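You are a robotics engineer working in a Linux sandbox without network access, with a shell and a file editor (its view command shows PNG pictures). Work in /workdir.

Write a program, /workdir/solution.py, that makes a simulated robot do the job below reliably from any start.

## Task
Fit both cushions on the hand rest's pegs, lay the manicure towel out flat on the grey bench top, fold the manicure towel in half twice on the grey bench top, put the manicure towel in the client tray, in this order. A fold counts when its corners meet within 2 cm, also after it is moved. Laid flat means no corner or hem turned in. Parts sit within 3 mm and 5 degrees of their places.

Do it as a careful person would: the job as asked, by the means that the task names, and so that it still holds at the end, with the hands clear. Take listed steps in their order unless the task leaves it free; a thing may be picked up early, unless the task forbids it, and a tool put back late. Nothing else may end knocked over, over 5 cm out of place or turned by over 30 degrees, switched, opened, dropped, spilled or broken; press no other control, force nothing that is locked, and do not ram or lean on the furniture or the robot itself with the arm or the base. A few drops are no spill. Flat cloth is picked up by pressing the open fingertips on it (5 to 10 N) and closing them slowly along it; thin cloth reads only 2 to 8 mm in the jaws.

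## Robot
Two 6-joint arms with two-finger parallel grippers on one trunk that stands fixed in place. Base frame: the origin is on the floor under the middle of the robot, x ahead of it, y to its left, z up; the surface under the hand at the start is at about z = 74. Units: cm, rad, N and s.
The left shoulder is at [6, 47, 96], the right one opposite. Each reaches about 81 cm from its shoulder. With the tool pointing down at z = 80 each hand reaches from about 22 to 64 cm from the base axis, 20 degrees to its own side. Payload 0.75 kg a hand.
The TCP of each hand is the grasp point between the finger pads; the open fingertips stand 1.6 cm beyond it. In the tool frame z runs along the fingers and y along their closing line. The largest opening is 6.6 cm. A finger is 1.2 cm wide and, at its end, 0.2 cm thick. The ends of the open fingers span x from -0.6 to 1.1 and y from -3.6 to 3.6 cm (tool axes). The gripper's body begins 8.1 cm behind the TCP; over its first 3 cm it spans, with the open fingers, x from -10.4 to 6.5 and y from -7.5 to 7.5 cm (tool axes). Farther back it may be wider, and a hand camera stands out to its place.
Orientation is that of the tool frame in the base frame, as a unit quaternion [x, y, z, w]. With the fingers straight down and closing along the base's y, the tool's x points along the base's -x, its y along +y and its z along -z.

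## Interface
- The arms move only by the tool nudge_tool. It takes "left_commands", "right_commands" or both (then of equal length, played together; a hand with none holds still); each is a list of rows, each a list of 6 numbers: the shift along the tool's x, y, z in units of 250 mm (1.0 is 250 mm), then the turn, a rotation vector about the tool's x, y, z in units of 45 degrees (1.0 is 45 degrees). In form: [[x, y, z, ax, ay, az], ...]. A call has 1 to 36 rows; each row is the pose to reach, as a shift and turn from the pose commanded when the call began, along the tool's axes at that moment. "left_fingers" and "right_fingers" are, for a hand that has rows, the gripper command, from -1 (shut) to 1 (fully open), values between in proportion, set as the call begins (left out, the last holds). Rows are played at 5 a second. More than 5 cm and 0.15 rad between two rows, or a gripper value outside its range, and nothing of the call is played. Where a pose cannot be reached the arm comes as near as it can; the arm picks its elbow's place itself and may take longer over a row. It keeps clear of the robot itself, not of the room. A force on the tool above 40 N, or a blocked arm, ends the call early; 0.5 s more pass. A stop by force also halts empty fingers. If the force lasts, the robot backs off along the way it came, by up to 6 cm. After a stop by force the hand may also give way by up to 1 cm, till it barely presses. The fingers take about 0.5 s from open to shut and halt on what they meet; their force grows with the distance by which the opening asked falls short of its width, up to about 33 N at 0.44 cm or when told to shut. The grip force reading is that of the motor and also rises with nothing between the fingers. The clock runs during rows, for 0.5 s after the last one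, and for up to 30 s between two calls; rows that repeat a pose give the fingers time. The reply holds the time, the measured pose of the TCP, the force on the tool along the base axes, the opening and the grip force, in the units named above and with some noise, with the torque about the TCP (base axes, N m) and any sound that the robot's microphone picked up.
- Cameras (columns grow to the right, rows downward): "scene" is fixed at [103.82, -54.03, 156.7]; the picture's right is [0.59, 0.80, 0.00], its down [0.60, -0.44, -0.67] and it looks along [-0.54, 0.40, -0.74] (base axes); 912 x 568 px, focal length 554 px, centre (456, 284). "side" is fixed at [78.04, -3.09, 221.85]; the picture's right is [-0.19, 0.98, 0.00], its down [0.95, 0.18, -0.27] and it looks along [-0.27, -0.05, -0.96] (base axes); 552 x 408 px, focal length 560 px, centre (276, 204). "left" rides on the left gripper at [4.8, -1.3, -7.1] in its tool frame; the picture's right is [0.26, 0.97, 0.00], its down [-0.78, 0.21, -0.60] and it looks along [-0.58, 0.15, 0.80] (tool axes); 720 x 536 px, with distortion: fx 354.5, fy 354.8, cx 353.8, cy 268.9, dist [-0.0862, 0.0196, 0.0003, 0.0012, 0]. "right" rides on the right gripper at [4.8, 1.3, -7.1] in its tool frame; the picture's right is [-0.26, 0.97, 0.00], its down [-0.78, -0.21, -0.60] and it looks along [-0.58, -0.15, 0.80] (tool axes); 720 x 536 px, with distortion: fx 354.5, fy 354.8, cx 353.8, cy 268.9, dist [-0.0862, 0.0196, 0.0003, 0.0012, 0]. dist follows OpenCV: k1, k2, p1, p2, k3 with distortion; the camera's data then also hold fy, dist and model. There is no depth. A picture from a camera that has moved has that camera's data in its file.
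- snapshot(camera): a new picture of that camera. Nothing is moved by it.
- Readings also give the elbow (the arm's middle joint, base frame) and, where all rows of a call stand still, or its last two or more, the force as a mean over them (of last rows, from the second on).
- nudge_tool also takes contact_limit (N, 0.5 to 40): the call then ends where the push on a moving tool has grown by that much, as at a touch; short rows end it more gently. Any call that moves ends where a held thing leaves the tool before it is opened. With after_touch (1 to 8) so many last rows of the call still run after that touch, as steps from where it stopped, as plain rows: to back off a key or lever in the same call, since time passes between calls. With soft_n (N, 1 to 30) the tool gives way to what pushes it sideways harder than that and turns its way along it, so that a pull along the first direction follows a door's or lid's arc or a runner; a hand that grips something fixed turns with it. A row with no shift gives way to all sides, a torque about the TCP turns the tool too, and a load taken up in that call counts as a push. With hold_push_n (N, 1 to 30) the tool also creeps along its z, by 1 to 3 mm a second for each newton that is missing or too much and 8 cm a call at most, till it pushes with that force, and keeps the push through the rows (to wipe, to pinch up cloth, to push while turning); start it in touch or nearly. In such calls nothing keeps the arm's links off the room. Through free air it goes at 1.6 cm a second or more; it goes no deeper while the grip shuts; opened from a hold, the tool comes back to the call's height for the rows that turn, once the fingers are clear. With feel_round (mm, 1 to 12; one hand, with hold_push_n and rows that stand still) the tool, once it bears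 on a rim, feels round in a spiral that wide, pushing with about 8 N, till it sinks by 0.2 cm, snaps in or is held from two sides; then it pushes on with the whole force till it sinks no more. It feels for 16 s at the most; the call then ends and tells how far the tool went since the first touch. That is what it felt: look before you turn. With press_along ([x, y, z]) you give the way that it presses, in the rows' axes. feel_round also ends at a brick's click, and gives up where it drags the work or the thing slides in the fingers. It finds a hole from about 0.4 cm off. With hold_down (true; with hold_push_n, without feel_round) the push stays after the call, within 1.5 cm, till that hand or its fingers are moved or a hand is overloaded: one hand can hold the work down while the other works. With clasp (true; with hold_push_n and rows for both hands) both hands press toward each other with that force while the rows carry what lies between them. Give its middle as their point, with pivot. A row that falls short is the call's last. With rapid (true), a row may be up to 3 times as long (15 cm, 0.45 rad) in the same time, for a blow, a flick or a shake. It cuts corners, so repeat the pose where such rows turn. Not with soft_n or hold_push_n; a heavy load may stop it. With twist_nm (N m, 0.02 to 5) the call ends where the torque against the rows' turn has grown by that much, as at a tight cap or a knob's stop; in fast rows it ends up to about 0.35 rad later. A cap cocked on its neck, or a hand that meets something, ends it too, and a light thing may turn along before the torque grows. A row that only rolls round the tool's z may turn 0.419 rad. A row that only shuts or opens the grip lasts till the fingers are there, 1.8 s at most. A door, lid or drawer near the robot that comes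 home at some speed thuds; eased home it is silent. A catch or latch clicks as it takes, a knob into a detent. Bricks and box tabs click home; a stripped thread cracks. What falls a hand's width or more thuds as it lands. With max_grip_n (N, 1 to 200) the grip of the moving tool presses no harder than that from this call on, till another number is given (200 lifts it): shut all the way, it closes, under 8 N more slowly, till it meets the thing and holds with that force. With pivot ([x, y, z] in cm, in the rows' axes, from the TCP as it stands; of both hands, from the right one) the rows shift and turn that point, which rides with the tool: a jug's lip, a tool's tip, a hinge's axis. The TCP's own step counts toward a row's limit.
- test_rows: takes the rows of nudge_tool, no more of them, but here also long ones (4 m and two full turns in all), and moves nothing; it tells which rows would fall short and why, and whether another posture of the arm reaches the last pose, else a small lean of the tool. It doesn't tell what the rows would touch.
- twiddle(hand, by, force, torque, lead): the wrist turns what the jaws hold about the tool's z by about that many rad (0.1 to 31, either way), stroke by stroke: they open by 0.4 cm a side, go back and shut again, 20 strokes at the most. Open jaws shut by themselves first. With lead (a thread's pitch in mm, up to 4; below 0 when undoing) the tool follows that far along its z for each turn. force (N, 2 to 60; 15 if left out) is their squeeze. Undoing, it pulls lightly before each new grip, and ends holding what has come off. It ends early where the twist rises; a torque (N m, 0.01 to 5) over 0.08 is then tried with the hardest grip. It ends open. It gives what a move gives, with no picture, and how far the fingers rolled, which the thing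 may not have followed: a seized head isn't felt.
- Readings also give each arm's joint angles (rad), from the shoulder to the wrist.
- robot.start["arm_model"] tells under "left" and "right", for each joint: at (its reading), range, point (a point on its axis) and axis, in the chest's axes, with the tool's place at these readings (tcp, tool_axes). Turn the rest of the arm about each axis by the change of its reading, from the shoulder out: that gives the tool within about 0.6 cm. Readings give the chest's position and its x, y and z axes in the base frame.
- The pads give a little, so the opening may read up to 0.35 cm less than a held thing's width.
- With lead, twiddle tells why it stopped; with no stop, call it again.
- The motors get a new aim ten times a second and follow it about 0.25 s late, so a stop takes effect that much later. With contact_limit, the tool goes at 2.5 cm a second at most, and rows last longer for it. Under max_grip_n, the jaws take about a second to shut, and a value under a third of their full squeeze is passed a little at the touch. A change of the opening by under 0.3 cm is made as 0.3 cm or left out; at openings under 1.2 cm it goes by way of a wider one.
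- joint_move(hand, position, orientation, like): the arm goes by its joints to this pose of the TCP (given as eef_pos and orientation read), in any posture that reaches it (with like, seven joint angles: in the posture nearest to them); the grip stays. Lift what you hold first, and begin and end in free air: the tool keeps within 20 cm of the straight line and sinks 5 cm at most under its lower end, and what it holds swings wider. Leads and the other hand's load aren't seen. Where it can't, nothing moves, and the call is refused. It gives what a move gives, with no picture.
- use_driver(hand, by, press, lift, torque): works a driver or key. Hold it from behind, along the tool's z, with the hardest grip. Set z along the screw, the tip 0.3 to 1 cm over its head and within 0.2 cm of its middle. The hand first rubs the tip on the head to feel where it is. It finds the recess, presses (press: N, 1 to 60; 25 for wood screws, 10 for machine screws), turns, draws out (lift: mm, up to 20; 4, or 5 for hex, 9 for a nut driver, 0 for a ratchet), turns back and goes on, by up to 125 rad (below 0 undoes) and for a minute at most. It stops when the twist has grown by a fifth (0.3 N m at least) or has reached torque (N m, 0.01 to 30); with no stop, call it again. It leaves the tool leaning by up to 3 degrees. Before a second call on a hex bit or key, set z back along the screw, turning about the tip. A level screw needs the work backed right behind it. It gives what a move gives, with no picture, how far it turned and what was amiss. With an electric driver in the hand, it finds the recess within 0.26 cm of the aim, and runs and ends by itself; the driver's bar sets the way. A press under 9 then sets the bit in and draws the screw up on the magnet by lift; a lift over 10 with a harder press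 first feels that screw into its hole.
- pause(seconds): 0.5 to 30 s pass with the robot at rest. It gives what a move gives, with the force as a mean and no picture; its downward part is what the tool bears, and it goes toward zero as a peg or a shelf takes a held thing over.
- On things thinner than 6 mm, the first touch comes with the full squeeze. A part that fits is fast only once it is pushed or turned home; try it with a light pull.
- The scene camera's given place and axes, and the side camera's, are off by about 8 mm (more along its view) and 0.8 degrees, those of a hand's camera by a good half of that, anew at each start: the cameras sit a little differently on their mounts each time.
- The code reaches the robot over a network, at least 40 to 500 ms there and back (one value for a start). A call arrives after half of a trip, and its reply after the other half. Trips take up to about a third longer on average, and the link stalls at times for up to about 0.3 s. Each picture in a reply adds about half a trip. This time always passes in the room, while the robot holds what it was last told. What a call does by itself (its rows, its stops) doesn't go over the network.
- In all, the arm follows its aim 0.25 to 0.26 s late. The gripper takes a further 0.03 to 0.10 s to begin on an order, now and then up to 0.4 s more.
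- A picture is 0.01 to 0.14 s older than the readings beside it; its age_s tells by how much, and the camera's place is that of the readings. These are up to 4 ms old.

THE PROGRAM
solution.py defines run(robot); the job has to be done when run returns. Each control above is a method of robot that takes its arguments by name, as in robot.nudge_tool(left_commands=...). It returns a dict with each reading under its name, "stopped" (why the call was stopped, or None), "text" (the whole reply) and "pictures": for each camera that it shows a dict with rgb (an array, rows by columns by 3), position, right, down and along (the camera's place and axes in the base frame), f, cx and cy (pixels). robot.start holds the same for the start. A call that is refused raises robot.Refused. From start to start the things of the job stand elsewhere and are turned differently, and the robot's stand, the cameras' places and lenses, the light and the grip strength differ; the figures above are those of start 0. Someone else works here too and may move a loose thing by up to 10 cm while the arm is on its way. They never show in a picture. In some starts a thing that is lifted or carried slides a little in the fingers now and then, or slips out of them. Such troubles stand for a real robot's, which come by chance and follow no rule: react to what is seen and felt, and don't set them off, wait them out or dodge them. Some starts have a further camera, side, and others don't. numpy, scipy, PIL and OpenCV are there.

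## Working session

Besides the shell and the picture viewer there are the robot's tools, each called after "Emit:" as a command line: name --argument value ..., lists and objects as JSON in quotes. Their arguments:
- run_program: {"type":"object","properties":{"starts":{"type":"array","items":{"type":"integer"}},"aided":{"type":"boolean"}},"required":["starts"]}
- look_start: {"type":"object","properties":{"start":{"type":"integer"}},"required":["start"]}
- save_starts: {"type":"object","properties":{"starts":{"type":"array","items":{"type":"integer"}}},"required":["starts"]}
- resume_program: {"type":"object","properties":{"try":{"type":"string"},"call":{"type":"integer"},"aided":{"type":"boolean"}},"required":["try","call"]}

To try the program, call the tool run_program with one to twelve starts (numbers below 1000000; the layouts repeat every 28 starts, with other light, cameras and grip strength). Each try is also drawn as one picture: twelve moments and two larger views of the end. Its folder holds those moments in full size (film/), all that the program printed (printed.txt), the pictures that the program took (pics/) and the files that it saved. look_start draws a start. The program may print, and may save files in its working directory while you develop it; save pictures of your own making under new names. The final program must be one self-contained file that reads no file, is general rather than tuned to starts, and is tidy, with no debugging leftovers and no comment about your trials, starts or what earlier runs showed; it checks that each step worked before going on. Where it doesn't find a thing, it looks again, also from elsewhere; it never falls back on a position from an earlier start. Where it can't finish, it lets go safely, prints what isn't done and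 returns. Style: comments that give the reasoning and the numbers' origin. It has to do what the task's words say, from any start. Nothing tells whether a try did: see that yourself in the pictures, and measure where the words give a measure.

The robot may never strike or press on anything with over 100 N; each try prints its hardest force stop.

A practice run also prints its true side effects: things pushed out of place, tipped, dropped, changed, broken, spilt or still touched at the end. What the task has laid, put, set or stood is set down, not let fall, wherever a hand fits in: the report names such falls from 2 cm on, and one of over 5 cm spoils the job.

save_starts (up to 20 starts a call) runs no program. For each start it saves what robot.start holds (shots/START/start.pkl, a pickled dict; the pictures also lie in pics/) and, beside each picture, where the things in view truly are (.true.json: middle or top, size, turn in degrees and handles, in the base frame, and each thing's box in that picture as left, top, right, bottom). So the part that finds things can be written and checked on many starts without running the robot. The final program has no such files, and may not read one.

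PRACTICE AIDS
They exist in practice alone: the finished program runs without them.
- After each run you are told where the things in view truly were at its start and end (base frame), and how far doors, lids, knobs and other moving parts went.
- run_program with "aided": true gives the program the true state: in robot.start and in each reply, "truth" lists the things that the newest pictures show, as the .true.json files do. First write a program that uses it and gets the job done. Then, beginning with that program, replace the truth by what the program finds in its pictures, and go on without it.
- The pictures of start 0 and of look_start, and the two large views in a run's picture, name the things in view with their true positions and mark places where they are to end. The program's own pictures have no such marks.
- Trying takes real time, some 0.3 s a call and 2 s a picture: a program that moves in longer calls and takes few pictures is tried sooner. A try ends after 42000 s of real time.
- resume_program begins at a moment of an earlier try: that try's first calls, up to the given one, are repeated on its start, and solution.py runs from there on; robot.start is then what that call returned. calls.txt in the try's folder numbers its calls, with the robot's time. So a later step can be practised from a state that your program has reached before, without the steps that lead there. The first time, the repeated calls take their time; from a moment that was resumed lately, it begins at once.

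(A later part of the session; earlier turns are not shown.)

```bash
cd /workdir; cat src/50_rig.py src/60_survey.py
```

```text
# ---------------------------------------------------------------- moving and looking

# Spreads of what the readings get wrong.  The tool lies 2 to 6 degrees off, mostly through
# the wrist's joints; the cameras' figures are the given ones.
JOINT_PRIOR = (np.radians([0, 0, 0, 0, 0, 0, 0.7, 0]),
               np.radians([1.2, 0.8, 1.0, 2.5, 2.0, 1.7, 0.6, 0.6]))
HAND_CAMERA_PRIOR = (0, np.array([0.25, 0.25, 0.45, 0.005, 0.005, 0.005]))
FIXED_CAMERA_PRIOR = (0, np.array([0.5, 0.5, 0.9, 0.009, 0.009, 0.009]))
PLACE_PRIOR = np.array([5.0, 5.0, 0.5])
SCALES = (25, 9, 4, 2, 1)   # pixels of misfit still trusted, from coarse to fine


class Rig:
    """The robot in true poses: readings and cameras corrected by what the pictures show."""

    def __init__(self, robot):
        self.robot = robot
        self.arms = {hand: Arm(hand, robot.start) for hand in HANDS}
        self.fixed_cameras = [c for c in robot.start["pictures"] if c not in HANDS]
        self.priors, self.sightings, self.greys = {}, [], {}
        for hand in HANDS:
            self.priors[hand + " joints"] = JOINT_PRIOR
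            self.priors[hand] = HAND_CAMERA_PRIOR
        self.priors.update({camera: FIXED_CAMERA_PRIOR for camera in self.fixed_cameras})
        self.values = {name: mean + 0 * spread for name, (mean, spread) in self.priors.items()}
        self.first_views = [self.view(*item) for item in robot.start["pictures"].items()]

    # -- cameras

    def camera_at(self, view):
        """The names of the values that a view's true pose depends on, and that function."""
        name, given = view.camera, view.given
        if name not in HANDS:
            return [name], lambda values: given @ small_pose(values[name])
        arm = self.arms[name]
        q = arm.joints(given @ arm.mount.inverse())

        def pose(values):
            tool = arm.pose_at(q + arm.joint_errors(q, values[name + " joints"]))
            return tool @ arm.mount @ small_pose(values[name])
        return [name, name + " joints"], pose

    def place_view(self, view):
        view.pose = self.camera_at(view)[1](self.values)
        return view

    def view(self, camera, picture):
        view = View(camera, picture, self.greys.get(camera))
        self.greys[camera] = view.grey
        self.place_view(view)
        if camera in HANDS:
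            view.mark_fingers(self.pose(camera), self.arms[camera].opening)
        return view

    def look(self, camera):
        return self.view(camera, self.robot.snapshot(camera=camera)["pictures"][camera])

    def add_thing(self, name, place):
        self.values[name] = np.array(place, float)
        self.priors[name] = (self.values[name].copy(), PLACE_PRIOR)

    def sighting(self, view, name, shape, points):
        """The fit's term for edge points of a thing that stands on the bench."""
        names, camera = self.camera_at(view)
        whole, outermost = [np.concatenate(shape)], points[hull_distance(points, points) > -0.005]

        def misfit(values, scale):
            in_camera = camera(values).inverse() @ flat_pose(values[name])
            if scale > 8:   # far from the fit, a part's inner edge would mislead it
                return outline_misfit(whole, in_camera, outermost, scale)
            return outline_misfit(shape, in_camera, points, scale)
        return names + [name], misfit

    def refit(self, scales=SCALES):
        robust_fit(self.sightings, self.values, self.priors, scales)
        for hand, arm in self.arms.items():
            arm.errors = self.values[hand + " joints"]

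    # -- poses

    def pose(self, hand):
        arm = self.arms[hand]
        return arm.true_pose(arm.read, self.values[hand + " joints"])

    def tips(self, hand):
        return self.pose(hand).apply(TIP)

    def aim(self, hand):
        """Where a hand's next move begins: where it is, or where it presses toward."""
        arm = self.arms[hand]
        read = arm.pose_at(arm.aim) if arm.pressing else arm.read
        return arm.true_pose(read, self.values[hand + " joints"])

    def gaze(self, hand, target, heading, lean, distance):
        """The tool pose whose camera sees a point in the gap between the open fingers."""
        axes, mount = tool_axes(heading, lean), self.arms[hand].mount
        return Pose(target - axes @ (mount.p + distance * mount.R[:, 2]), axes)

    # -- moves

    def play(self, paths, grips=None, pressing=False, **options):
        """Follow equally long lists of true poses; why it was stopped, if it was."""
        length = len(next(iter(paths.values())))
        for first in range(0, length, MAX_ROWS):
            call = {hand + "_commands": self.rows(hand, path[first:first + MAX_ROWS])
                    for hand, path in paths.items()}
            reply = self.send(call, grips if first == 0 else None, options)
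            if reply["stopped"]:
                return reply["stopped"]
            for hand in paths:
                self.arms[hand].pressing = pressing
        return None

    def rows(self, hand, path):
        """Rows for true poses, each joint led by its friction in the way that it turns."""
        arm, errors = self.arms[hand], self.values[hand + " joints"]
        if not arm.pressing:
            arm.aim = arm.joints(arm.read)
        to_rows = arm.pose_at(arm.aim + arm.lag).inverse()
        rows = []
        for pose in path:
            q = arm.joints(pose)
            q = q - arm.joint_errors(q, errors)
            arm.lag = np.clip(arm.lag + 8 * (q - arm.aim), -FRICTION, FRICTION)
            arm.aim = q
            step = to_rows @ arm.pose_at(q + arm.lag)
            rows.append(np.r_[step.p / 25, rotvec(step.R) / (np.pi / 4)].tolist())
        return rows

    def send(self, call, grips, options):
        for hand, opening in (grips or {}).items():
            call[hand + "_fingers"] = float(np.clip(2 * opening / MAX_OPENING - 1, -1, 1))
        try:
            reply = self.robot.nudge_tool(**call, **options)
        except self.robot.Refused as refusal:
            raise Failed(f"a move was refused: {refusal}") from refusal
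        for arm in self.arms.values():
            arm.update(reply)
            if reply["stopped"] and arm.name + "_commands" in call:
                # A stop sets the command to where the tool is.
                arm.pressing, arm.lag = False, np.zeros(6)
        return reply

    def hold(self, hands, rows, grips=None, **options):
        """Keep the command as it is for some rows, to let fingers or cloth come to rest."""
        return self.send({hand + "_commands": [[0.0] * 6] * rows for hand in hands}, grips, options)

    def grip(self, hand, opening, **options):
        self.hold([hand], 2, {hand: opening}, **options)

    def paths(self, routes, speed):
        """Rows along each hand's list of poses, in step, starting and ending gently."""
        routes = {hand: [self.aim(hand)] + list(route) for hand, route in routes.items()}
        legs = np.max([[max(norm(b.p - a.p) / min(speed, ROW_SHIFT),
                            norm(rotvec(a.R.T @ b.R)) / ROW_TURN, 1e-3)
                        for a, b in zip(route, route[1:])] for route in routes.values()], axis=0)
        ends = np.r_[0, np.cumsum(legs)]
        count = int(np.ceil(ends[-1])) + 2 * (ends[-1] > 2)
        pace = np.minimum(np.minimum(np.arange(1, count + 1), np.arange(count, 0, -1)) / 3, 1)
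        marks = np.interp(ends[-1] * np.cumsum(pace) / pace.sum(), ends, np.arange(len(ends)))
        index = np.minimum(marks.astype(int), len(legs) - 1)
        return {hand: [route[i].towards(route[i + 1], mark - i) for i, mark in zip(index, marks)]
                for hand, route in routes.items()}

    def follow(self, routes, speed=ROW_SHIFT, **options):
        """Straight lines through lists of poses, at `speed` cm a row.

        A call also stops where cloth leaves the fingers.  The move then goes on from there;
        whether something is still held is for the caller to read off the jaws.
        """
        for _ in range(4):
            paths = self.paths(routes, speed)
            stopped = self.play(paths, **options)
            if not stopped:
                return
            if "left the tool" not in stopped:
                break
            done = np.argmin(sum(norm([pose.p for pose in path] - self.pose(hand).p)
                                 for hand, path in paths.items()))
            routes = {hand: path[done + 1:] or path[-1:] for hand, path in paths.items()}
        raise Failed(f"a move was stopped: {stopped}")

    def move(self, hand, *poses, **options):
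        self.follow({hand: poses}, **options)

    def travel(self, goals, **options):
        """Through free air, turning the way that the joints' ranges allow."""
        routes = {}
        for hand, goal in goals.items():
            arm, start = self.arms[hand], self.aim(hand)
            q0, q1 = arm.joints(start), arm.joints(goal)
            routes[hand] = []
            for share in np.linspace(0, 1, 7)[1:]:
                by_joints = arm.pose_at(q0 + share * (q1 - q0))
                straight = Pose(start.p + share * (goal.p - start.p), by_joints.R)
                routes[hand].append(straight if arm.ease(straight) > 0 else by_joints)
        self.follow(routes, **options)

    def settle(self, hand, pose, within=0.1):
        """Go to a pose in free air and take out what friction leaves of the way.

        The height may be three times as far off: the shoulder has the most friction.
        """
        for _ in range(6):
            if norm((self.pose(hand).p - pose.p) / [1, 1, 3]) < within:
                return
            self.move(hand, pose, speed=1.5)

    def rise(self, hands, height, **options):
        """Straight up until the fingertips are at least this high over the bench."""
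        lifts = {hand: BENCH_Z + height - self.aim(hand).apply(TIP)[2] for hand in hands}
        routes = {hand: [self.aim(hand).shifted(lift * UP)]
                  for hand, lift in lifts.items() if lift > 0.3}
        if routes:
            self.follow(routes, **options)

    def park(self, hands=HANDS):
        """Out of the way on the hand's own side, open, above everything on the bench."""
        self.rise(hands, 14)
        self.travel({hand: tip_pose([30, 36 * side(hand), BENCH_Z + 24], tool_axes(0))
                     for hand in hands}, grips={hand: MAX_OPENING for hand in hands})


def side(hand):
    return 1 if hand == "left" else -1


def other(hand):
    return "right" if hand == "left" else "left"


def bearing(rig, hand, point):
    """The heading from a hand's shoulder to a point."""
    return angle_of(np.asarray(point)[:2] - rig.arms[hand].shoulder[:2])


def hand_points(opening):
    """Points on the fingers and on the underside of the gripper's body (given), tool frame."""
    points = [grid(np.linspace(-10.4, 6.5, 8), np.linspace(-7.5, 7.5, 7), [-8.1])]
    for z in np.linspace(1.6, -6.5, 7):
        back = 1.6 - z      # the taper of the fingertips, carried on
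        outer = opening / 2 + 0.18 + 0.43 * back
        points.append(grid([-0.14 - 0.34 * back, 0.86 + 0.2 * back], [-outer, outer], [z]))
    return np.concatenate(points)


def clearance(pose, opening, obstacles):
    """The least distance from a hand to boxes, each given by its place, half sizes and height."""
    points = pose.apply(hand_points(opening))
    return min([10.0] + [box_distance(flat_pose(place).inverse().apply(points), [*half, height]).min()
                         for place, half, height in obstacles])


# ---------------------------------------------------------------- finding things

SEARCH_AREA = (np.array([18.0, -75.0]), np.array([75.0, 62.0]))    # what the hands can reach


def blobs(view, kind, height):
    """Patches of a material in the search area: contour, its place on the bench and area."""
    found = []
    for contour in view.contours(kind):
        points = view.on_plane(contour, height)
        if ((points > SEARCH_AREA[0] - 5) & (points < SEARCH_AREA[1] + 5)).all():
            found.append((contour, points, cv2.contourArea(points.astype(np.float32))))
    return found


def oblong(points):
    """Place (x, y, yaw of the long side) and size of the smallest rectangle round points."""
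    middle, size, degrees = cv2.minAreaRect(np.asarray(points, np.float32))
    yaw = np.radians(degrees) + (np.pi / 2 if size[1] > size[0] else 0)
    return np.array([*middle, wrap(yaw, np.pi)]), np.array(sorted(size, reverse=True))


def views_from_anywhere(rig):
    """The fixed cameras' views, then hand cameras' views from place after place."""
    for camera in rig.fixed_cameras:
        yield rig.look(camera)
    for x, y in ((42, 25), (42, -25), (50, 8), (50, -8), (50, 40), (50, -45)):
        hand = "left" if y > 0 else "right"
        rig.park([other(hand)])
        rig.rise([hand], 14)
        heading = angle_of(np.array([x, y]) - rig.arms[hand].shoulder[:2]) / 2
        rig.travel({hand: rig.gaze(hand, at_height((x, y), 0), heading, -0.1, 36)},
                   grips={hand: MAX_OPENING})
        yield rig.look(hand)


def find_rest(views):
    """A rough place of the hand rest from the first view that shows most of it."""
    for view in views:
        for _, points, area in sorted(blobs(view, "brass", PLATE_TOP - 0.5), key=lambda b: -b[2]):
            place, size = oblong(points)
            if area > 55 and 14 < size[0] < 25 and size[1] < 13:
                return place
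    raise Failed("the hand rest is not to be seen")


def rest_edges(rig, view):
    """Edge points of the brass near the rest's place, but for those next to a cushion."""
    middle = rig.values["rest"][:2]
    contours = [contour for contour, points, area in blobs(view, "brass", PLATE_TOP - 0.5)
                if norm(points.mean(0) - middle) < 13 and area > 1]
    return view.edge_points("brass", contours, hiding="cushion")


def sight_rest(rig, view):
    """Add what a view shows of the rest's outline to the calibration."""
    points = rest_edges(rig, view)
    if len(points) > 30:
        rig.sightings.append(rig.sighting(view, "rest", REST_SHAPE, points))
    return len(points) > 30


def rest_offset(rig, view):
    """How many cm the rest's outline in a view lies from where it is expected; None if hidden."""
    points = rest_edges(rig, view)
    if len(points) < 30:
        return None
    misfit = rig.sighting(view, "rest", REST_SHAPE, points)[1](rig.values, 2)
    distance = norm(view.pose.p - at_height(rig.values["rest"], PLATE_TOP))
    return np.percentile(np.abs(misfit), 65) * distance / 355


def track_rest(rig, views):
    """Fit the rest's place anew, for it stands loose; whether the views agree with it."""
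    edges = [(view, rest_edges(rig, view)) for view in views]
    terms = [rig.sighting(view, "rest", REST_SHAPE, points) for view, points in edges if len(points) > 30]
    before = rig.values["rest"]  # DEBUG
    robust_fit(terms, rig.values, {"rest": (rig.values["rest"], PLACE_PRIOR)}, SCALES)
    offsets = [offset for offset in (rest_offset(rig, view) for view in views) if offset is not None]
    log("track", rig.values["rest"] - before, offsets)  # DEBUG
    return bool(offsets) and max(offsets) < 0.4


def sight_fingertips(rig, hand, views):
    """Add the open fingertips' outline, which tells how the camera sits on the hand.

    The fingers are dark in every view, shadows only in some.
    """
    view, mount = views[0], rig.arms[hand].mount
    brightest = np.max([v.brightness for v in views], axis=0)
    local = mount.inverse().apply(grid([TIP[0]], [-MAX_OPENING / 2, MAX_OPENING / 2], [TIP[2]]))
    tips = local[:, :2] / local[:, 2:] * view.focal + view.centre
    contours = cv2.findContours((brightest < 90).astype(np.uint8), cv2.RETR_EXTERNAL,
                                cv2.CHAIN_APPROX_NONE)[0]
    points = np.concatenate([snap_to_edge(c[:, 0].astype(float), -brightest)[0]
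                             for c in contours if len(c) > 300])
    points = view.ideal(points[norm(points[:, None] - tips).min(1) < 90][::3])
    rig.sightings.append(([hand], lambda values, scale: outline_misfit(
        FINGERTIP_SHAPE, (mount @ small_pose(values[hand])).inverse(), points, 5)))


def seat_frame(rig):
    """The rest's middle on the plate, and the heading along it away from the left arm."""
    x, y, yaw = rig.values["rest"]
    away = angle_of(np.array([x, y]) - rig.arms["left"].shoulder[:2])
    return at_height((x, y), PLATE_TOP), away + wrap(yaw - away, np.pi)


def study_rest(rig, hand, stations):
    """Look at the rest from (heading, lean in degrees, distance), as near to that as is easy."""
    arm, views = rig.arms[hand], []
    for heading, lean, distance in stations:
        middle = at_height(rig.values["rest"][:2], PLATE_TOP)
        poses = (rig.gaze(hand, middle, heading, np.radians(lean + more), distance + 0.4 * more)
                 for more in range(0, 40, 5))
        pose = next((p for p in poses if arm.ease(p) > 0.4 and p.apply(TIP)[2] > BENCH_Z + 11
                     and p.p[0] > 24), None)
        if pose is None:
            continue
        rig.travel({hand: pose})
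        views.append(rig.look(hand))
        if sight_rest(rig, views[-1]) and len(views) == 1:
            rig.refit((25, 9))
    if len(views) < 3:
        raise Failed(f"the {hand} hand cannot get a view of the hand rest")
    return views


def calibrate(rig):
    """Find the rest, and fit the errors of both arms and all cameras to its known outline."""
    rig.add_thing("rest", find_rest(chain(rig.first_views, views_from_anywhere(rig))))
    rig.park(["right"])
    along = seat_frame(rig)[1]
    # Views from all round tell the wrist's errors from the camera's; the last ones are in the
    # posture that fits the cushions, where the errors matter most.
    stations = [(90, 0, 28), (135, 0, 28), (170, 0, 25), (90, 20, 30), (60, -18, 27),
                (0, 0, 25), (-30, 5, 25), (0, 20, 24)]
    views = study_rest(rig, "left", [(along + np.radians(a), b, c) for a, b, c in stations])
    sight_fingertips(rig, "left", views + [v for v in rig.first_views if v.camera == "left"])
    rig.refit()
    for back in (8.0, 1.0):
        middle, along = seat_frame(rig)
        pose = tip_pose(middle + np.r_[-back * direction(along), 5.5], tool_axes(along, 0.35))
        if rig.arms["left"].ease(pose) > 0:
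            rig.travel({"left": pose})
            sight_rest(rig, rig.look("left"))
    rig.park(["left"])
    across = angle_of(rig.values["rest"][:2] - rig.arms["right"].shoulder[:2])
    stations = [(0, 10, 38), (25, 0, 32), (0, -5, 30), (-22, 5, 34), (15, 25, 48)]
    views = study_rest(rig, "right", [(across + np.radians(a), b, c) for a, b, c in stations])
    sight_fingertips(rig, "right", views + [v for v in rig.first_views if v.camera == "right"])
    rig.park(["right"])
    for camera in rig.fixed_cameras:
        sight_rest(rig, rig.look(camera))
    rig.refit()
```

```bash
cd /workdir; cat src/75_room.py src/80_cloth.py
```

```text
# ---------------------------------------------------------------- the tray and the free space

def rectangle(half, count):
    """Points along the four sides of a rectangle, short of its corners, and their outward normals."""
    normals = np.array([[1.0, 0], [0, 1], [-1, 0], [0, -1]])[:, None]
    along = np.linspace(-0.8, 0.8, count)[:, None] * normals[..., ::-1]
    return (normals + along) * half, normals + 0 * along


def placed(place, points):
    """Points of a thing's own plan, put where it stands."""
    return points @ about_z(place[2])[:2, :2].T + place[:2]


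def unplaced(place, points):
    return (points - place[:2]) @ about_z(place[2])[:2, :2]


def light_at(view, points, height):
    """The log brightness at places over the bench; nan where they are hidden or out of view."""
    heights = np.full(points.shape[:-1] + (1,), BENCH_Z + height)
    pixels, seen = view.pixels(np.concatenate([points, heights], -1))
    light = sample(view.brightness, pixels)
    return np.where(seen & (light > DARK), np.log(light + 1), np.nan)


def spot_tray(view):
    """The place where a rectangle of the tray's size is brighter inside on all sides, or None."""
    low, high = SEARCH_AREA[0] - 20, SEARCH_AREA[1] + 20
    xs, ys = np.arange(low[0], high[0], 0.5), np.arange(low[1], high[1], 0.5)
    light = light_at(view, grid(xs, ys).reshape(len(xs), len(ys), 2), TRAY_RIM / 2)
    middles = grid(*[np.arange(a, b) for a, b in zip(*SEARCH_AREA)])
    rim, outward = rectangle(TRAY_HALF, 7)
    best = (0.3, None)  # the tray's inside is some 40 % brighter than the bench
    for yaw in np.radians(np.arange(0, 180, 6)):
        cells = [2 * (middles[:, None, None] + placed([0, 0, yaw], rim + by * outward) - low) + 0.5
                 for by in (-2.2, 1.5)]
        inside, outside = (light[tuple(np.moveaxis(c.astype(int), -1, 0))] for c in cells)
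        sides = np.nan_to_num(np.clip(inside - outside, -0.4, 0.4)).mean(-1)
        scores = sides.mean(-1) + sides.min(-1)
        if scores.max() > best[0]:
            best = (scores.max(), np.r_[middles[scores.argmax()], yaw])
    return best[1]


def measure_tray(view, place):
    """The tray's place by its rim, seen from over it; None if the rim is not near `place`."""
    rim, outward = (a.reshape(-1, 2) for a in rectangle(TRAY_HALF, 25))
    values = {"tray": np.array(place)}
    for reach in (3.0, 1.2, 0.8):
        steps = np.arange(-reach, reach, 0.1)
        points = placed(values["tray"], rim[:, None] + steps[:, None] * outward[:, None])
        light = light_at(view, points, TRAY_RIM)
        fall = np.nan_to_num(light[:, :-4] - light[:, 4:])
        edge = points[np.arange(len(rim)), fall.argmax(1) + 2][fall.max(1) > 0.15]
        if len(edge) < 35:
            return None

        def misfit(values, scale):
            return box_distance(unplaced(values["tray"], edge), TRAY_HALF)
        robust_fit([(["tray"], misfit)], values, {"tray": (place, PLACE_PRIOR)}, (reach / 2, 0.2))
    log("tray", values["tray"], len(edge), np.percentile(np.abs(misfit(values, 1)), [50, 75]))  # DEBUG
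    return values["tray"] if np.median(np.abs(misfit(values, 1))) < 0.4 else None


def find_tray(rig, expected=None):
    """Spot the tray, unless its place is roughly known, and measure it from the right hand."""
    for place in chain([expected], map(spot_tray, views_from_anywhere(rig))):
        if place is None:
            continue
        middle = at_height(place, 0)
        heading = bearing(rig, "right", middle)
        rig.rise(["right"], 14)
        poses = (rig.gaze("right", middle + np.r_[ahead * direction(heading), 0], heading, lean, 40)
                 for ahead, lean in ((8, -0.25), (8, -0.1), (4, 0.05), (0, 0.2)))
        pose = max(poses, key=lambda pose: min(rig.arms["right"].ease(pose), 0.5) - (pose.p[0] < 22))
        rig.travel({"right": pose}, grips={"right": MAX_OPENING})
        close = rig.look("right")
        for guess in (spot_tray(close), place):
            measured = None if guess is None else measure_tray(close, guess)
            if measured is not None:
                return measured
    raise Failed("the tray is not to be seen")


def find_bench_edge(rig):
    """x of the bench's near edge: where the floor, or the robot, gives way to plain grey."""
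    xs, ys = np.arange(8, 50, 0.25), np.arange(-30, 31, 2)
    for view in views_from_anywhere(rig):
        pixels, seen = view.pixels(grid(xs, ys, [BENCH_Z]))
        red, blue, light = (sample(a, pixels) for a in (view.red, view.blue, view.brightness))
        grey = seen & (np.abs(red) < 0.06) & (np.abs(blue) < 0.09) & (light > DARK)
        grey &= light > 0.65 * np.median(light[grey]) if grey.any() else False
        grey, seen = (a.reshape(len(xs), len(ys)) for a in (grey, seen))
        step = np.where(grey, 1, -1.0 * seen).mean(1)
        rise = np.correlate(step, np.repeat([-1, 1], 12) / 24, "valid")
        if rise.max() > 0.35:
            return xs[rise.argmax() + 12]
    raise Failed("the bench's edge is not to be seen")


class Room:
    """Where on the bench the towel is worked on, and where the tray is and belongs."""

    def __init__(self, rig):
        self.edge = find_bench_edge(rig)
        self.rest = placed(rig.values["rest"], grid([-1, 1], [-1, 1]) * REST_HALF).min(0)
        rest_x, rest_y = self.rest  # its near right corner
        # The spread towel lies lengthwise near the edge, 1.5 cm short of the rest.  Nearer to
        # the robot than x = 25.5 the hands cannot work.
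        self.sheet = np.array([max(self.edge + 2.5, 25.5), min(rest_y - TOWEL_LONG / 2 - 1.5, -4)])
        # The towel is trailed along the lane between the edge and the rest.  The bench goes on
        # for 39 cm from the rest's right end.
        self.lane = max((self.edge + rest_x) / 2, self.edge + 6, 28)
        self.lane_end = min(rest_y + 35, 45)
        # The tray stands clear of the towel, turned the way that the folded towel arrives.
        self.tray_aside = np.array([max(self.edge + 18, 49), self.sheet[1] - 41, np.radians(-30)])
        self.tray_home = self.tray = None


def tray_change(tray, goal):
    return np.r_[goal[:2] - tray[:2], wrap(goal[2] - tray[2], np.pi)]


def locate_tray(rig, room, expected=None):
    """Measure the tray.  Where somebody else has shifted it, its home shifts with it."""
    tray = find_tray(rig, expected)
    if room.tray_home is None:
        room.tray_home = tray
    elif room.tray is not None and norm(tray[:2] - room.tray[:2]) > 2:
        room.tray_home = room.tray_home + tray_change(room.tray, tray)
    room.tray = tray


def twist_in_jaws(change, yaw, point):
    """The torque about a point of the tray that sliding it takes, per unit of friction."""
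    floor = grid(np.linspace(-0.85, 0.85, 7), np.linspace(-0.8, 0.8, 5)) * TRAY_HALF
    slip = unit(change[:2] @ about_z(yaw)[:2, :2] + change[2] * floor[:, ::-1] * [-1, 1])
    lever = floor - point
    return abs((lever[:, 0] * slip[:, 1] - lever[:, 1] * slip[:, 0]).mean())


def tray_route(rig, tray, goal, cloth):
    """The right hand's poses that slide the tray to a goal, holding it by a wall.

    The jaws pass on little torque, so the grip is chosen where a plain pull does most of the
    turning.  It keeps off `cloth`, the outline of a towel in the tray's own plan.
    """
    arm, options = rig.arms["right"], []
    change = tray_change(tray, goal)
    places = tray + np.linspace(0, 1, 9)[:, None] * change
    for rim, outward in zip(*(a.reshape(-1, 2) for a in rectangle(TRAY_HALF, 5))):
        twist = np.mean([twist_in_jaws(change, place[2], rim) for place in places[::4]])
        ahead = placed([0, 0, places[4, 2]], rim) @ unit(change[:2])
        gap = norm(cloth - (rim - 1.5 * outward)).min(initial=2.0)
        for turn in (-np.pi / 2, np.pi / 2):
            grip = tip_pose(np.r_[rim - 0.3 * outward, TRAY_FLOOR + 0.7],
                            tool_axes(angle_of(outward) + turn))
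            route = [flat_pose(place) @ grip for place in places]
            rolls = [arm.joints(pose)[5] for pose in route]
            ease = min(min(arm.ease(pose), arm.ease(pose.shifted(6 * UP)), (pose.p[0] - 24) / 4)
                       for pose in route)
            score = min(ease, 0.5) - 0.08 * twist + 0.01 * ahead + gap - 0.03 * np.abs(rolls).max()
            options.append((score - 9 * (ease < 0 or np.abs(np.diff(rolls)).max() > 1), route))
            options[-1] += (rim, twist)  # DEBUG
    score, route = max(options, key=lambda option: option[0])[:2]
    log("  route", score, max(options, key=lambda option: option[0])[2:], change)  # DEBUG
    if score < -5:
        raise Failed("the tray is out of reach")
    return route


def slide_tray(rig, room, goal, cloth):
    """Take the tray by a wall and slide it over the bench, unless it is no longer there."""
    route = tray_route(rig, room.tray, goal, cloth)
    rig.rise(["right"], 10)
    rig.travel({"right": route[0].shifted(6 * UP)}, grips={"right": 2.8}, max_grip_n=33)
    rig.settle("right", route[0].shifted(2 * UP), 0.25)
    spotted = spot_tray(rig.look("scene"))
    log("  spotted", spotted)  # DEBUG
    if spotted is not None and 3.5 < norm(spotted[:2] - room.tray[:2]) < 12:
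        locate_tray(rig, room, spotted)
        return
    rig.move("right", route[0], speed=1.0)
    rig.grip("right", 0)
    log("  wall", rig.arms["right"].opening)  # DEBUG
    if rig.arms["right"].opening > 0.05:
        room.tray = None
        rig.move("right", *route[1:], speed=1.5)
        log("  slid", rig.pose("right").p - route[-1].p, np.degrees(rotvec(rig.pose("right").R @ route[-1].R.T)), rig.arms["right"].opening)  # DEBUG
    rig.grip("right", 2.6)
    locate_tray(rig, room, goal if room.tray is None else None)


def move_tray(rig, room, goal, within, cloth=np.zeros((0, 2))):
    """Slide the tray until it is within some cm and 10 degrees of what `goal()` gives."""
    locate_tray(rig, room, room.tray)
    for _ in range(6):
        off = tray_change(room.tray, goal())
        if norm(off[:2]) < within and abs(off[2]) < np.radians(10):
            return
        slide_tray(rig, room, goal(), cloth)
    raise Failed("the tray does not slide to where it should")


# ---------------------------------------------------------------- handling cloth

PRESS = 8.0             # N on the open fingertips; the task gives 5 to 10
CLOTH_IN_JAWS = 0.08    # shut on nothing the jaws read about 0, on a pinch of one layer 0.15 to 0.25


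def reach_pose(rig, hand, point, wanted=None, at=TIP):
    """The tool's point `at` put at a place, as near to the wanted turn as the arm holds with ease.

    Where the arm needs more reach, the tool leans away from its shoulder.
    """
    arm, outward = rig.arms[hand], bearing(rig, hand, point)
    wanted = tool_axes(outward) if wanted is None else wanted
    turns = [about_z(outward) @ about_y(-tilt) @ about_z(-outward) @ wanted
             for tilt in np.radians(np.arange(0, 90, 3))]
    poses = [Pose(point - axes @ at, axes) for axes in turns]
    return next((pose for pose in poses if arm.ease(pose) > 0.6), max(poses, key=arm.ease))


def level_pose(rig, hand, xy, heading, opening, lean=0.0, period=2 * np.pi, stiffness=1.5):
    """Fingertips on the bench with the closing line level, as near as may be to a heading and lean.

    With a period of pi the opposite heading does as well.
    """
    arm, outward = rig.arms[hand], bearing(rig, hand, xy)
    best = (-np.inf, None)
    for turn in wrap(heading - outward + np.radians(np.arange(0, 360, 5))):
        off = abs(wrap(outward + turn - heading, period))
        for slant in np.radians(np.arange(-20, 46, 5)):     # at 57 the body would touch
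            score = -stiffness * off - abs(slant - lean) - 0.1 * abs(turn)
            if score < best[0]:
                continue
            pose = tip_pose(at_height(xy, 0), tool_axes(outward + turn, slant))
            ease = min(arm.ease(pose), arm.ease(pose.shifted(4 * UP)))
            score -= 2 * max(0.6 - ease, 0) + 9 * (ease < 0)
            if score > best[0]:
                score -= 1.5 * max(0.7 - clearance(pose, opening, [rest_obstacle(rig)]), 0)
                best = max(best, (score, pose), key=lambda option: option[0])
    if arm.ease(best[1]) < 0 or clearance(best[1], opening, [rest_obstacle(rig)]) < -0.5:
        raise Failed("the towel is out of reach")
    return best[1]


def bear(rig, hand, point, roll=0.0, force=PRESS, rows=2):
    """Push the fingertips down at a point and roll them about it; the roll and height reached."""
    axes, out = rig.pose(hand).R, unit(point - rig.arms[hand].shoulder)
    # The arm is softest about its shoulder: pushed that way round, the fingers do not slide.
    way = unit(np.cross(np.cross(UP, out), out))
    shift = (point - rig.tips(hand)) * [1, 1, 0]
    turn = roll * unit(np.cross(axes[:, 1], UP))
    row = np.r_[shift @ axes / 25, turn @ axes / (np.pi / 4)].tolist()
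    rig.send({hand + "_commands": [row] * rows}, None,
             {"hold_push_n": force, "press_along": (way @ axes).tolist(), "pivot": TIP.tolist()})
    return np.arcsin(rig.pose(hand).R[2, 1]), rig.tips(hand)[2]


def rock(rig, hand, point, roll):
    """The roll at which both fingertips touch, and the one at which the hand is left.

    Rocked to either side, the hand rises by that side's fingertip; the two heights tell.
    """
    first_roll, first_height = bear(rig, hand, point, 0.035 - roll)
    roll, height = bear(rig, hand, point, -0.04 - first_roll)
    level = (first_roll + roll) / 2 + (height - first_height) / (rig.arms[hand].opening + 0.7)
    return np.clip(level, -0.04, 0.035), roll


def press(rig, hand, pose, within=0.12):
    """Come down on the cloth where a pose puts the open fingertips, and bear on both alike."""
    point = pose.apply(TIP)
    rig.settle(hand, pose.shifted(1.6 * UP), within)
    rig.move(hand, pose.shifted(0.4 * UP), speed=0.4)
    level, roll = rock(rig, hand, point, bear(rig, hand, point, rows=6)[0])
    if abs(level) > 0.02:   # more than the calibration mostly leaves: the hand may have slid
        again, roll = rock(rig, hand, point, roll)
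        log("  rocked %.1f %.1f" % tuple(np.degrees([level, again])))  # DEBUG
        level = min(level, again, key=abs)
    for _ in range(4):
        if abs(level - roll) < within / 24:
            break
        roll, _ = bear(rig, hand, point, level - roll)
    log("  press", hand, rig.tips(hand) - point, "level %.1f roll %.1f" % tuple(np.degrees([level, roll])), "head %.0f lean %.0f" % (np.degrees(angle_of(pose.R[:, 1])) - 90, np.degrees(np.arccos(-pose.R[2, 2]))))  # DEBUG


def relieve(rig, hand):
    """Take back the push on the bench."""
    bear(rig, hand, rig.tips(hand), force=1, rows=7)


def hover(rig, hand, gap):
    """From bearing on the cloth to a small gap over it; the shoulder's friction takes some tries."""
    raised = rig.pose(hand).shifted(gap * UP)
    relieve(rig, hand)
    for _ in range(7):
        if rig.pose(hand).p[2] > raised.p[2] - 0.12:
            break
        rig.move(hand, raised, speed=0.5)
    log("  hover %.2f" % (rig.pose(hand).p[2] - raised.p[2] + gap))  # DEBUG


def shut(rig, hands):
    """Close slowly along the cloth, which rises between the fingers, then squeeze."""
    rig.hold(hands, 5, {hand: 0 for hand in hands}, max_grip_n=12)
    rig.hold(hands, 1, {hand: 0 for hand in hands}, max_grip_n=33)
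    log("  shut", hands, [rig.arms[hand].opening for hand in hands])  # DEBUG


def holds(rig, hands):
    return all(rig.arms[hand].opening > CLOTH_IN_JAWS for hand in hands)


def check_hold(rig, hands):
    if not holds(rig, hands):
        raise Failed("the towel has slipped out of the fingers")


def pinch(rig, hand, xy, heading, opening, **options):
    """Pinch the cloth at a place, in a ridge along a heading; whether the jaws hold it."""
    pose = level_pose(rig, hand, xy, heading, opening, **options)
    rig.rise([hand], 10)
    rig.travel({hand: pose.shifted(5 * UP - 6 * pose.R[:, 2])}, grips={hand: opening}, max_grip_n=33)
    press(rig, hand, pose, within=0.3)
    shut(rig, [hand])
    relieve(rig, hand)
    return holds(rig, [hand])


def unpinch(rig, hands, opening, stroke=0.0):
    """Undo pinches the way they were made: the fingers open on the bench and spread the ridge.

    Meanwhile they may stroke toward the robot, still pressing.
    """
    for hand in hands:
        bear(rig, hand, rig.tips(hand), force=5, rows=6)
    shifts = np.outer(np.minimum(np.arange(1, 8) / 6, 1), [-stroke, 0, 0])
    rig.send({hand + "_commands": np.c_[shifts @ rig.pose(hand).R / 25, 0 * shifts].tolist()
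              for hand in hands}, {hand: opening for hand in hands}, {})
    rig.follow({hand: [rig.pose(hand).shifted(4 * UP)] for hand in hands}, speed=1.0)


def release(rig, hands):
    """Open only a little, since the fingers would take the cloth along, and draw them out."""
    rig.hold(hands, 3, {hand: 2.5 for hand in hands})
    rig.follow({hand: [rig.pose(hand).shifted(-4 * rig.pose(hand).R[:, 2])] for hand in hands}, speed=1.5)


def carry(rig, stations, speed):
    """Both hands in step through stations, each a pose for either hand."""
    rig.follow({hand: [station[hand] for station in stations] for hand in HANDS}, speed=speed)


def span(rig):
    return norm(rig.tips("left") - rig.tips("right"))


def stretch(rig):
    """Draw the hands apart until the cloth between them holds them back, then ease it again.

    The arms give way by about 1 cm for 5 N, and that shows in their readings.
    """
    def part(by):
        way = unit(rig.tips("left") - rig.tips("right"))
        carry(rig, [{hand: rig.pose(hand).shifted(side(hand) * by / 2 * way) for hand in HANDS}], 0.5)
    missing = 0.0
    for _ in range(10):
        wanted = span(rig) + 1.8
        part(1.8)
        check_hold(rig, HANDS)
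        missing = max(missing + wanted - span(rig) - 0.15, 0)   # friction takes a little each time
        log("  stretch %.2f %.2f" % (span(rig), missing), rig.arms["left"].force, rig.arms["right"].force, [rig.arms[h].opening for h in HANDS])  # DEBUG
        if missing > 0.7 or span(rig) > 41.5:   # along its diagonal the weave would go on giving
            break
    part(-missing)
    log("  eased %.2f" % span(rig))  # DEBUG


def shake(rig):
    """Two quick swings, which throw open what has only caught on other cloth."""
    rig.play({hand: [rig.pose(hand).shifted([swing, 0, 0]) for swing in [3, 3, -3, -3] * 2 + [0] * 3]
              for hand in HANDS}, rapid=True)


def lay(rig, station, length, ramp, speed=2.5, over=1.0, end=0.6):
    """Lay down cloth that hangs by `length` from both hands, hem first.

    station(distance, height) gives the hands' poses that far before their end.  The hem
    touches during a shallow ramp and is drawn along, so that it cannot turn under.  Then the
    hands come down as fast as they advance, and the cloth unrolls without sliding.
    """
    knee = length - 2.5
    carry(rig, [station(knee + ramp, length + 5)], 2)
    rig.hold(HANDS, 3)
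    check_hold(rig, HANDS)
    carry(rig, [station(knee + ramp, length + over)], 1)
    tw(rig, "  lay start")  # DEBUG
    carry(rig, [station(knee + ramp / 2, (length + over + knee) / 2), station(knee, knee),
                station((knee + 1) / 2, (knee + 1.5) / 2), station(1, 1.5)], speed)
    carry(rig, [station(0, end)], 1)
    tw(rig, "  laid")  # DEBUG
    check_hold(rig, HANDS)


def part_hands(rig):
    """Up and apart, from where the hands stand back to back."""
    rig.follow({hand: [rig.pose(hand).shifted([0, 9 * side(hand), 9])] for hand in HANDS}, speed=2)


def let_go(rig, room):
    """Set down whatever cloth is held, and clear the bench of both hands."""
    keeper = [hand for hand in HANDS if CLOTH_IN_JAWS < rig.arms[hand].opening < 2
              and rig.tips(hand)[2] > BENCH_Z + 3][:1]
    free = [hand for hand in HANDS if hand not in keeper]
    rig.hold(free, 3, {hand: max(rig.arms[hand].opening, 3.0) for hand in free})
    if span(rig) < 25:
        rig.rise(HANDS, 5)
        part_hands(rig)
    rig.park(free)
    for hand in keeper:
        spot = (room.lane, -2)
        rig.rise([hand], 12)
        rig.travel({hand: reach_pose(rig, hand, at_height(spot, 12))})
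        rig.move(hand, reach_pose(rig, hand, at_height(spot, 1.5)), speed=1.5)
        release(rig, [hand])
        rig.park([hand])
```

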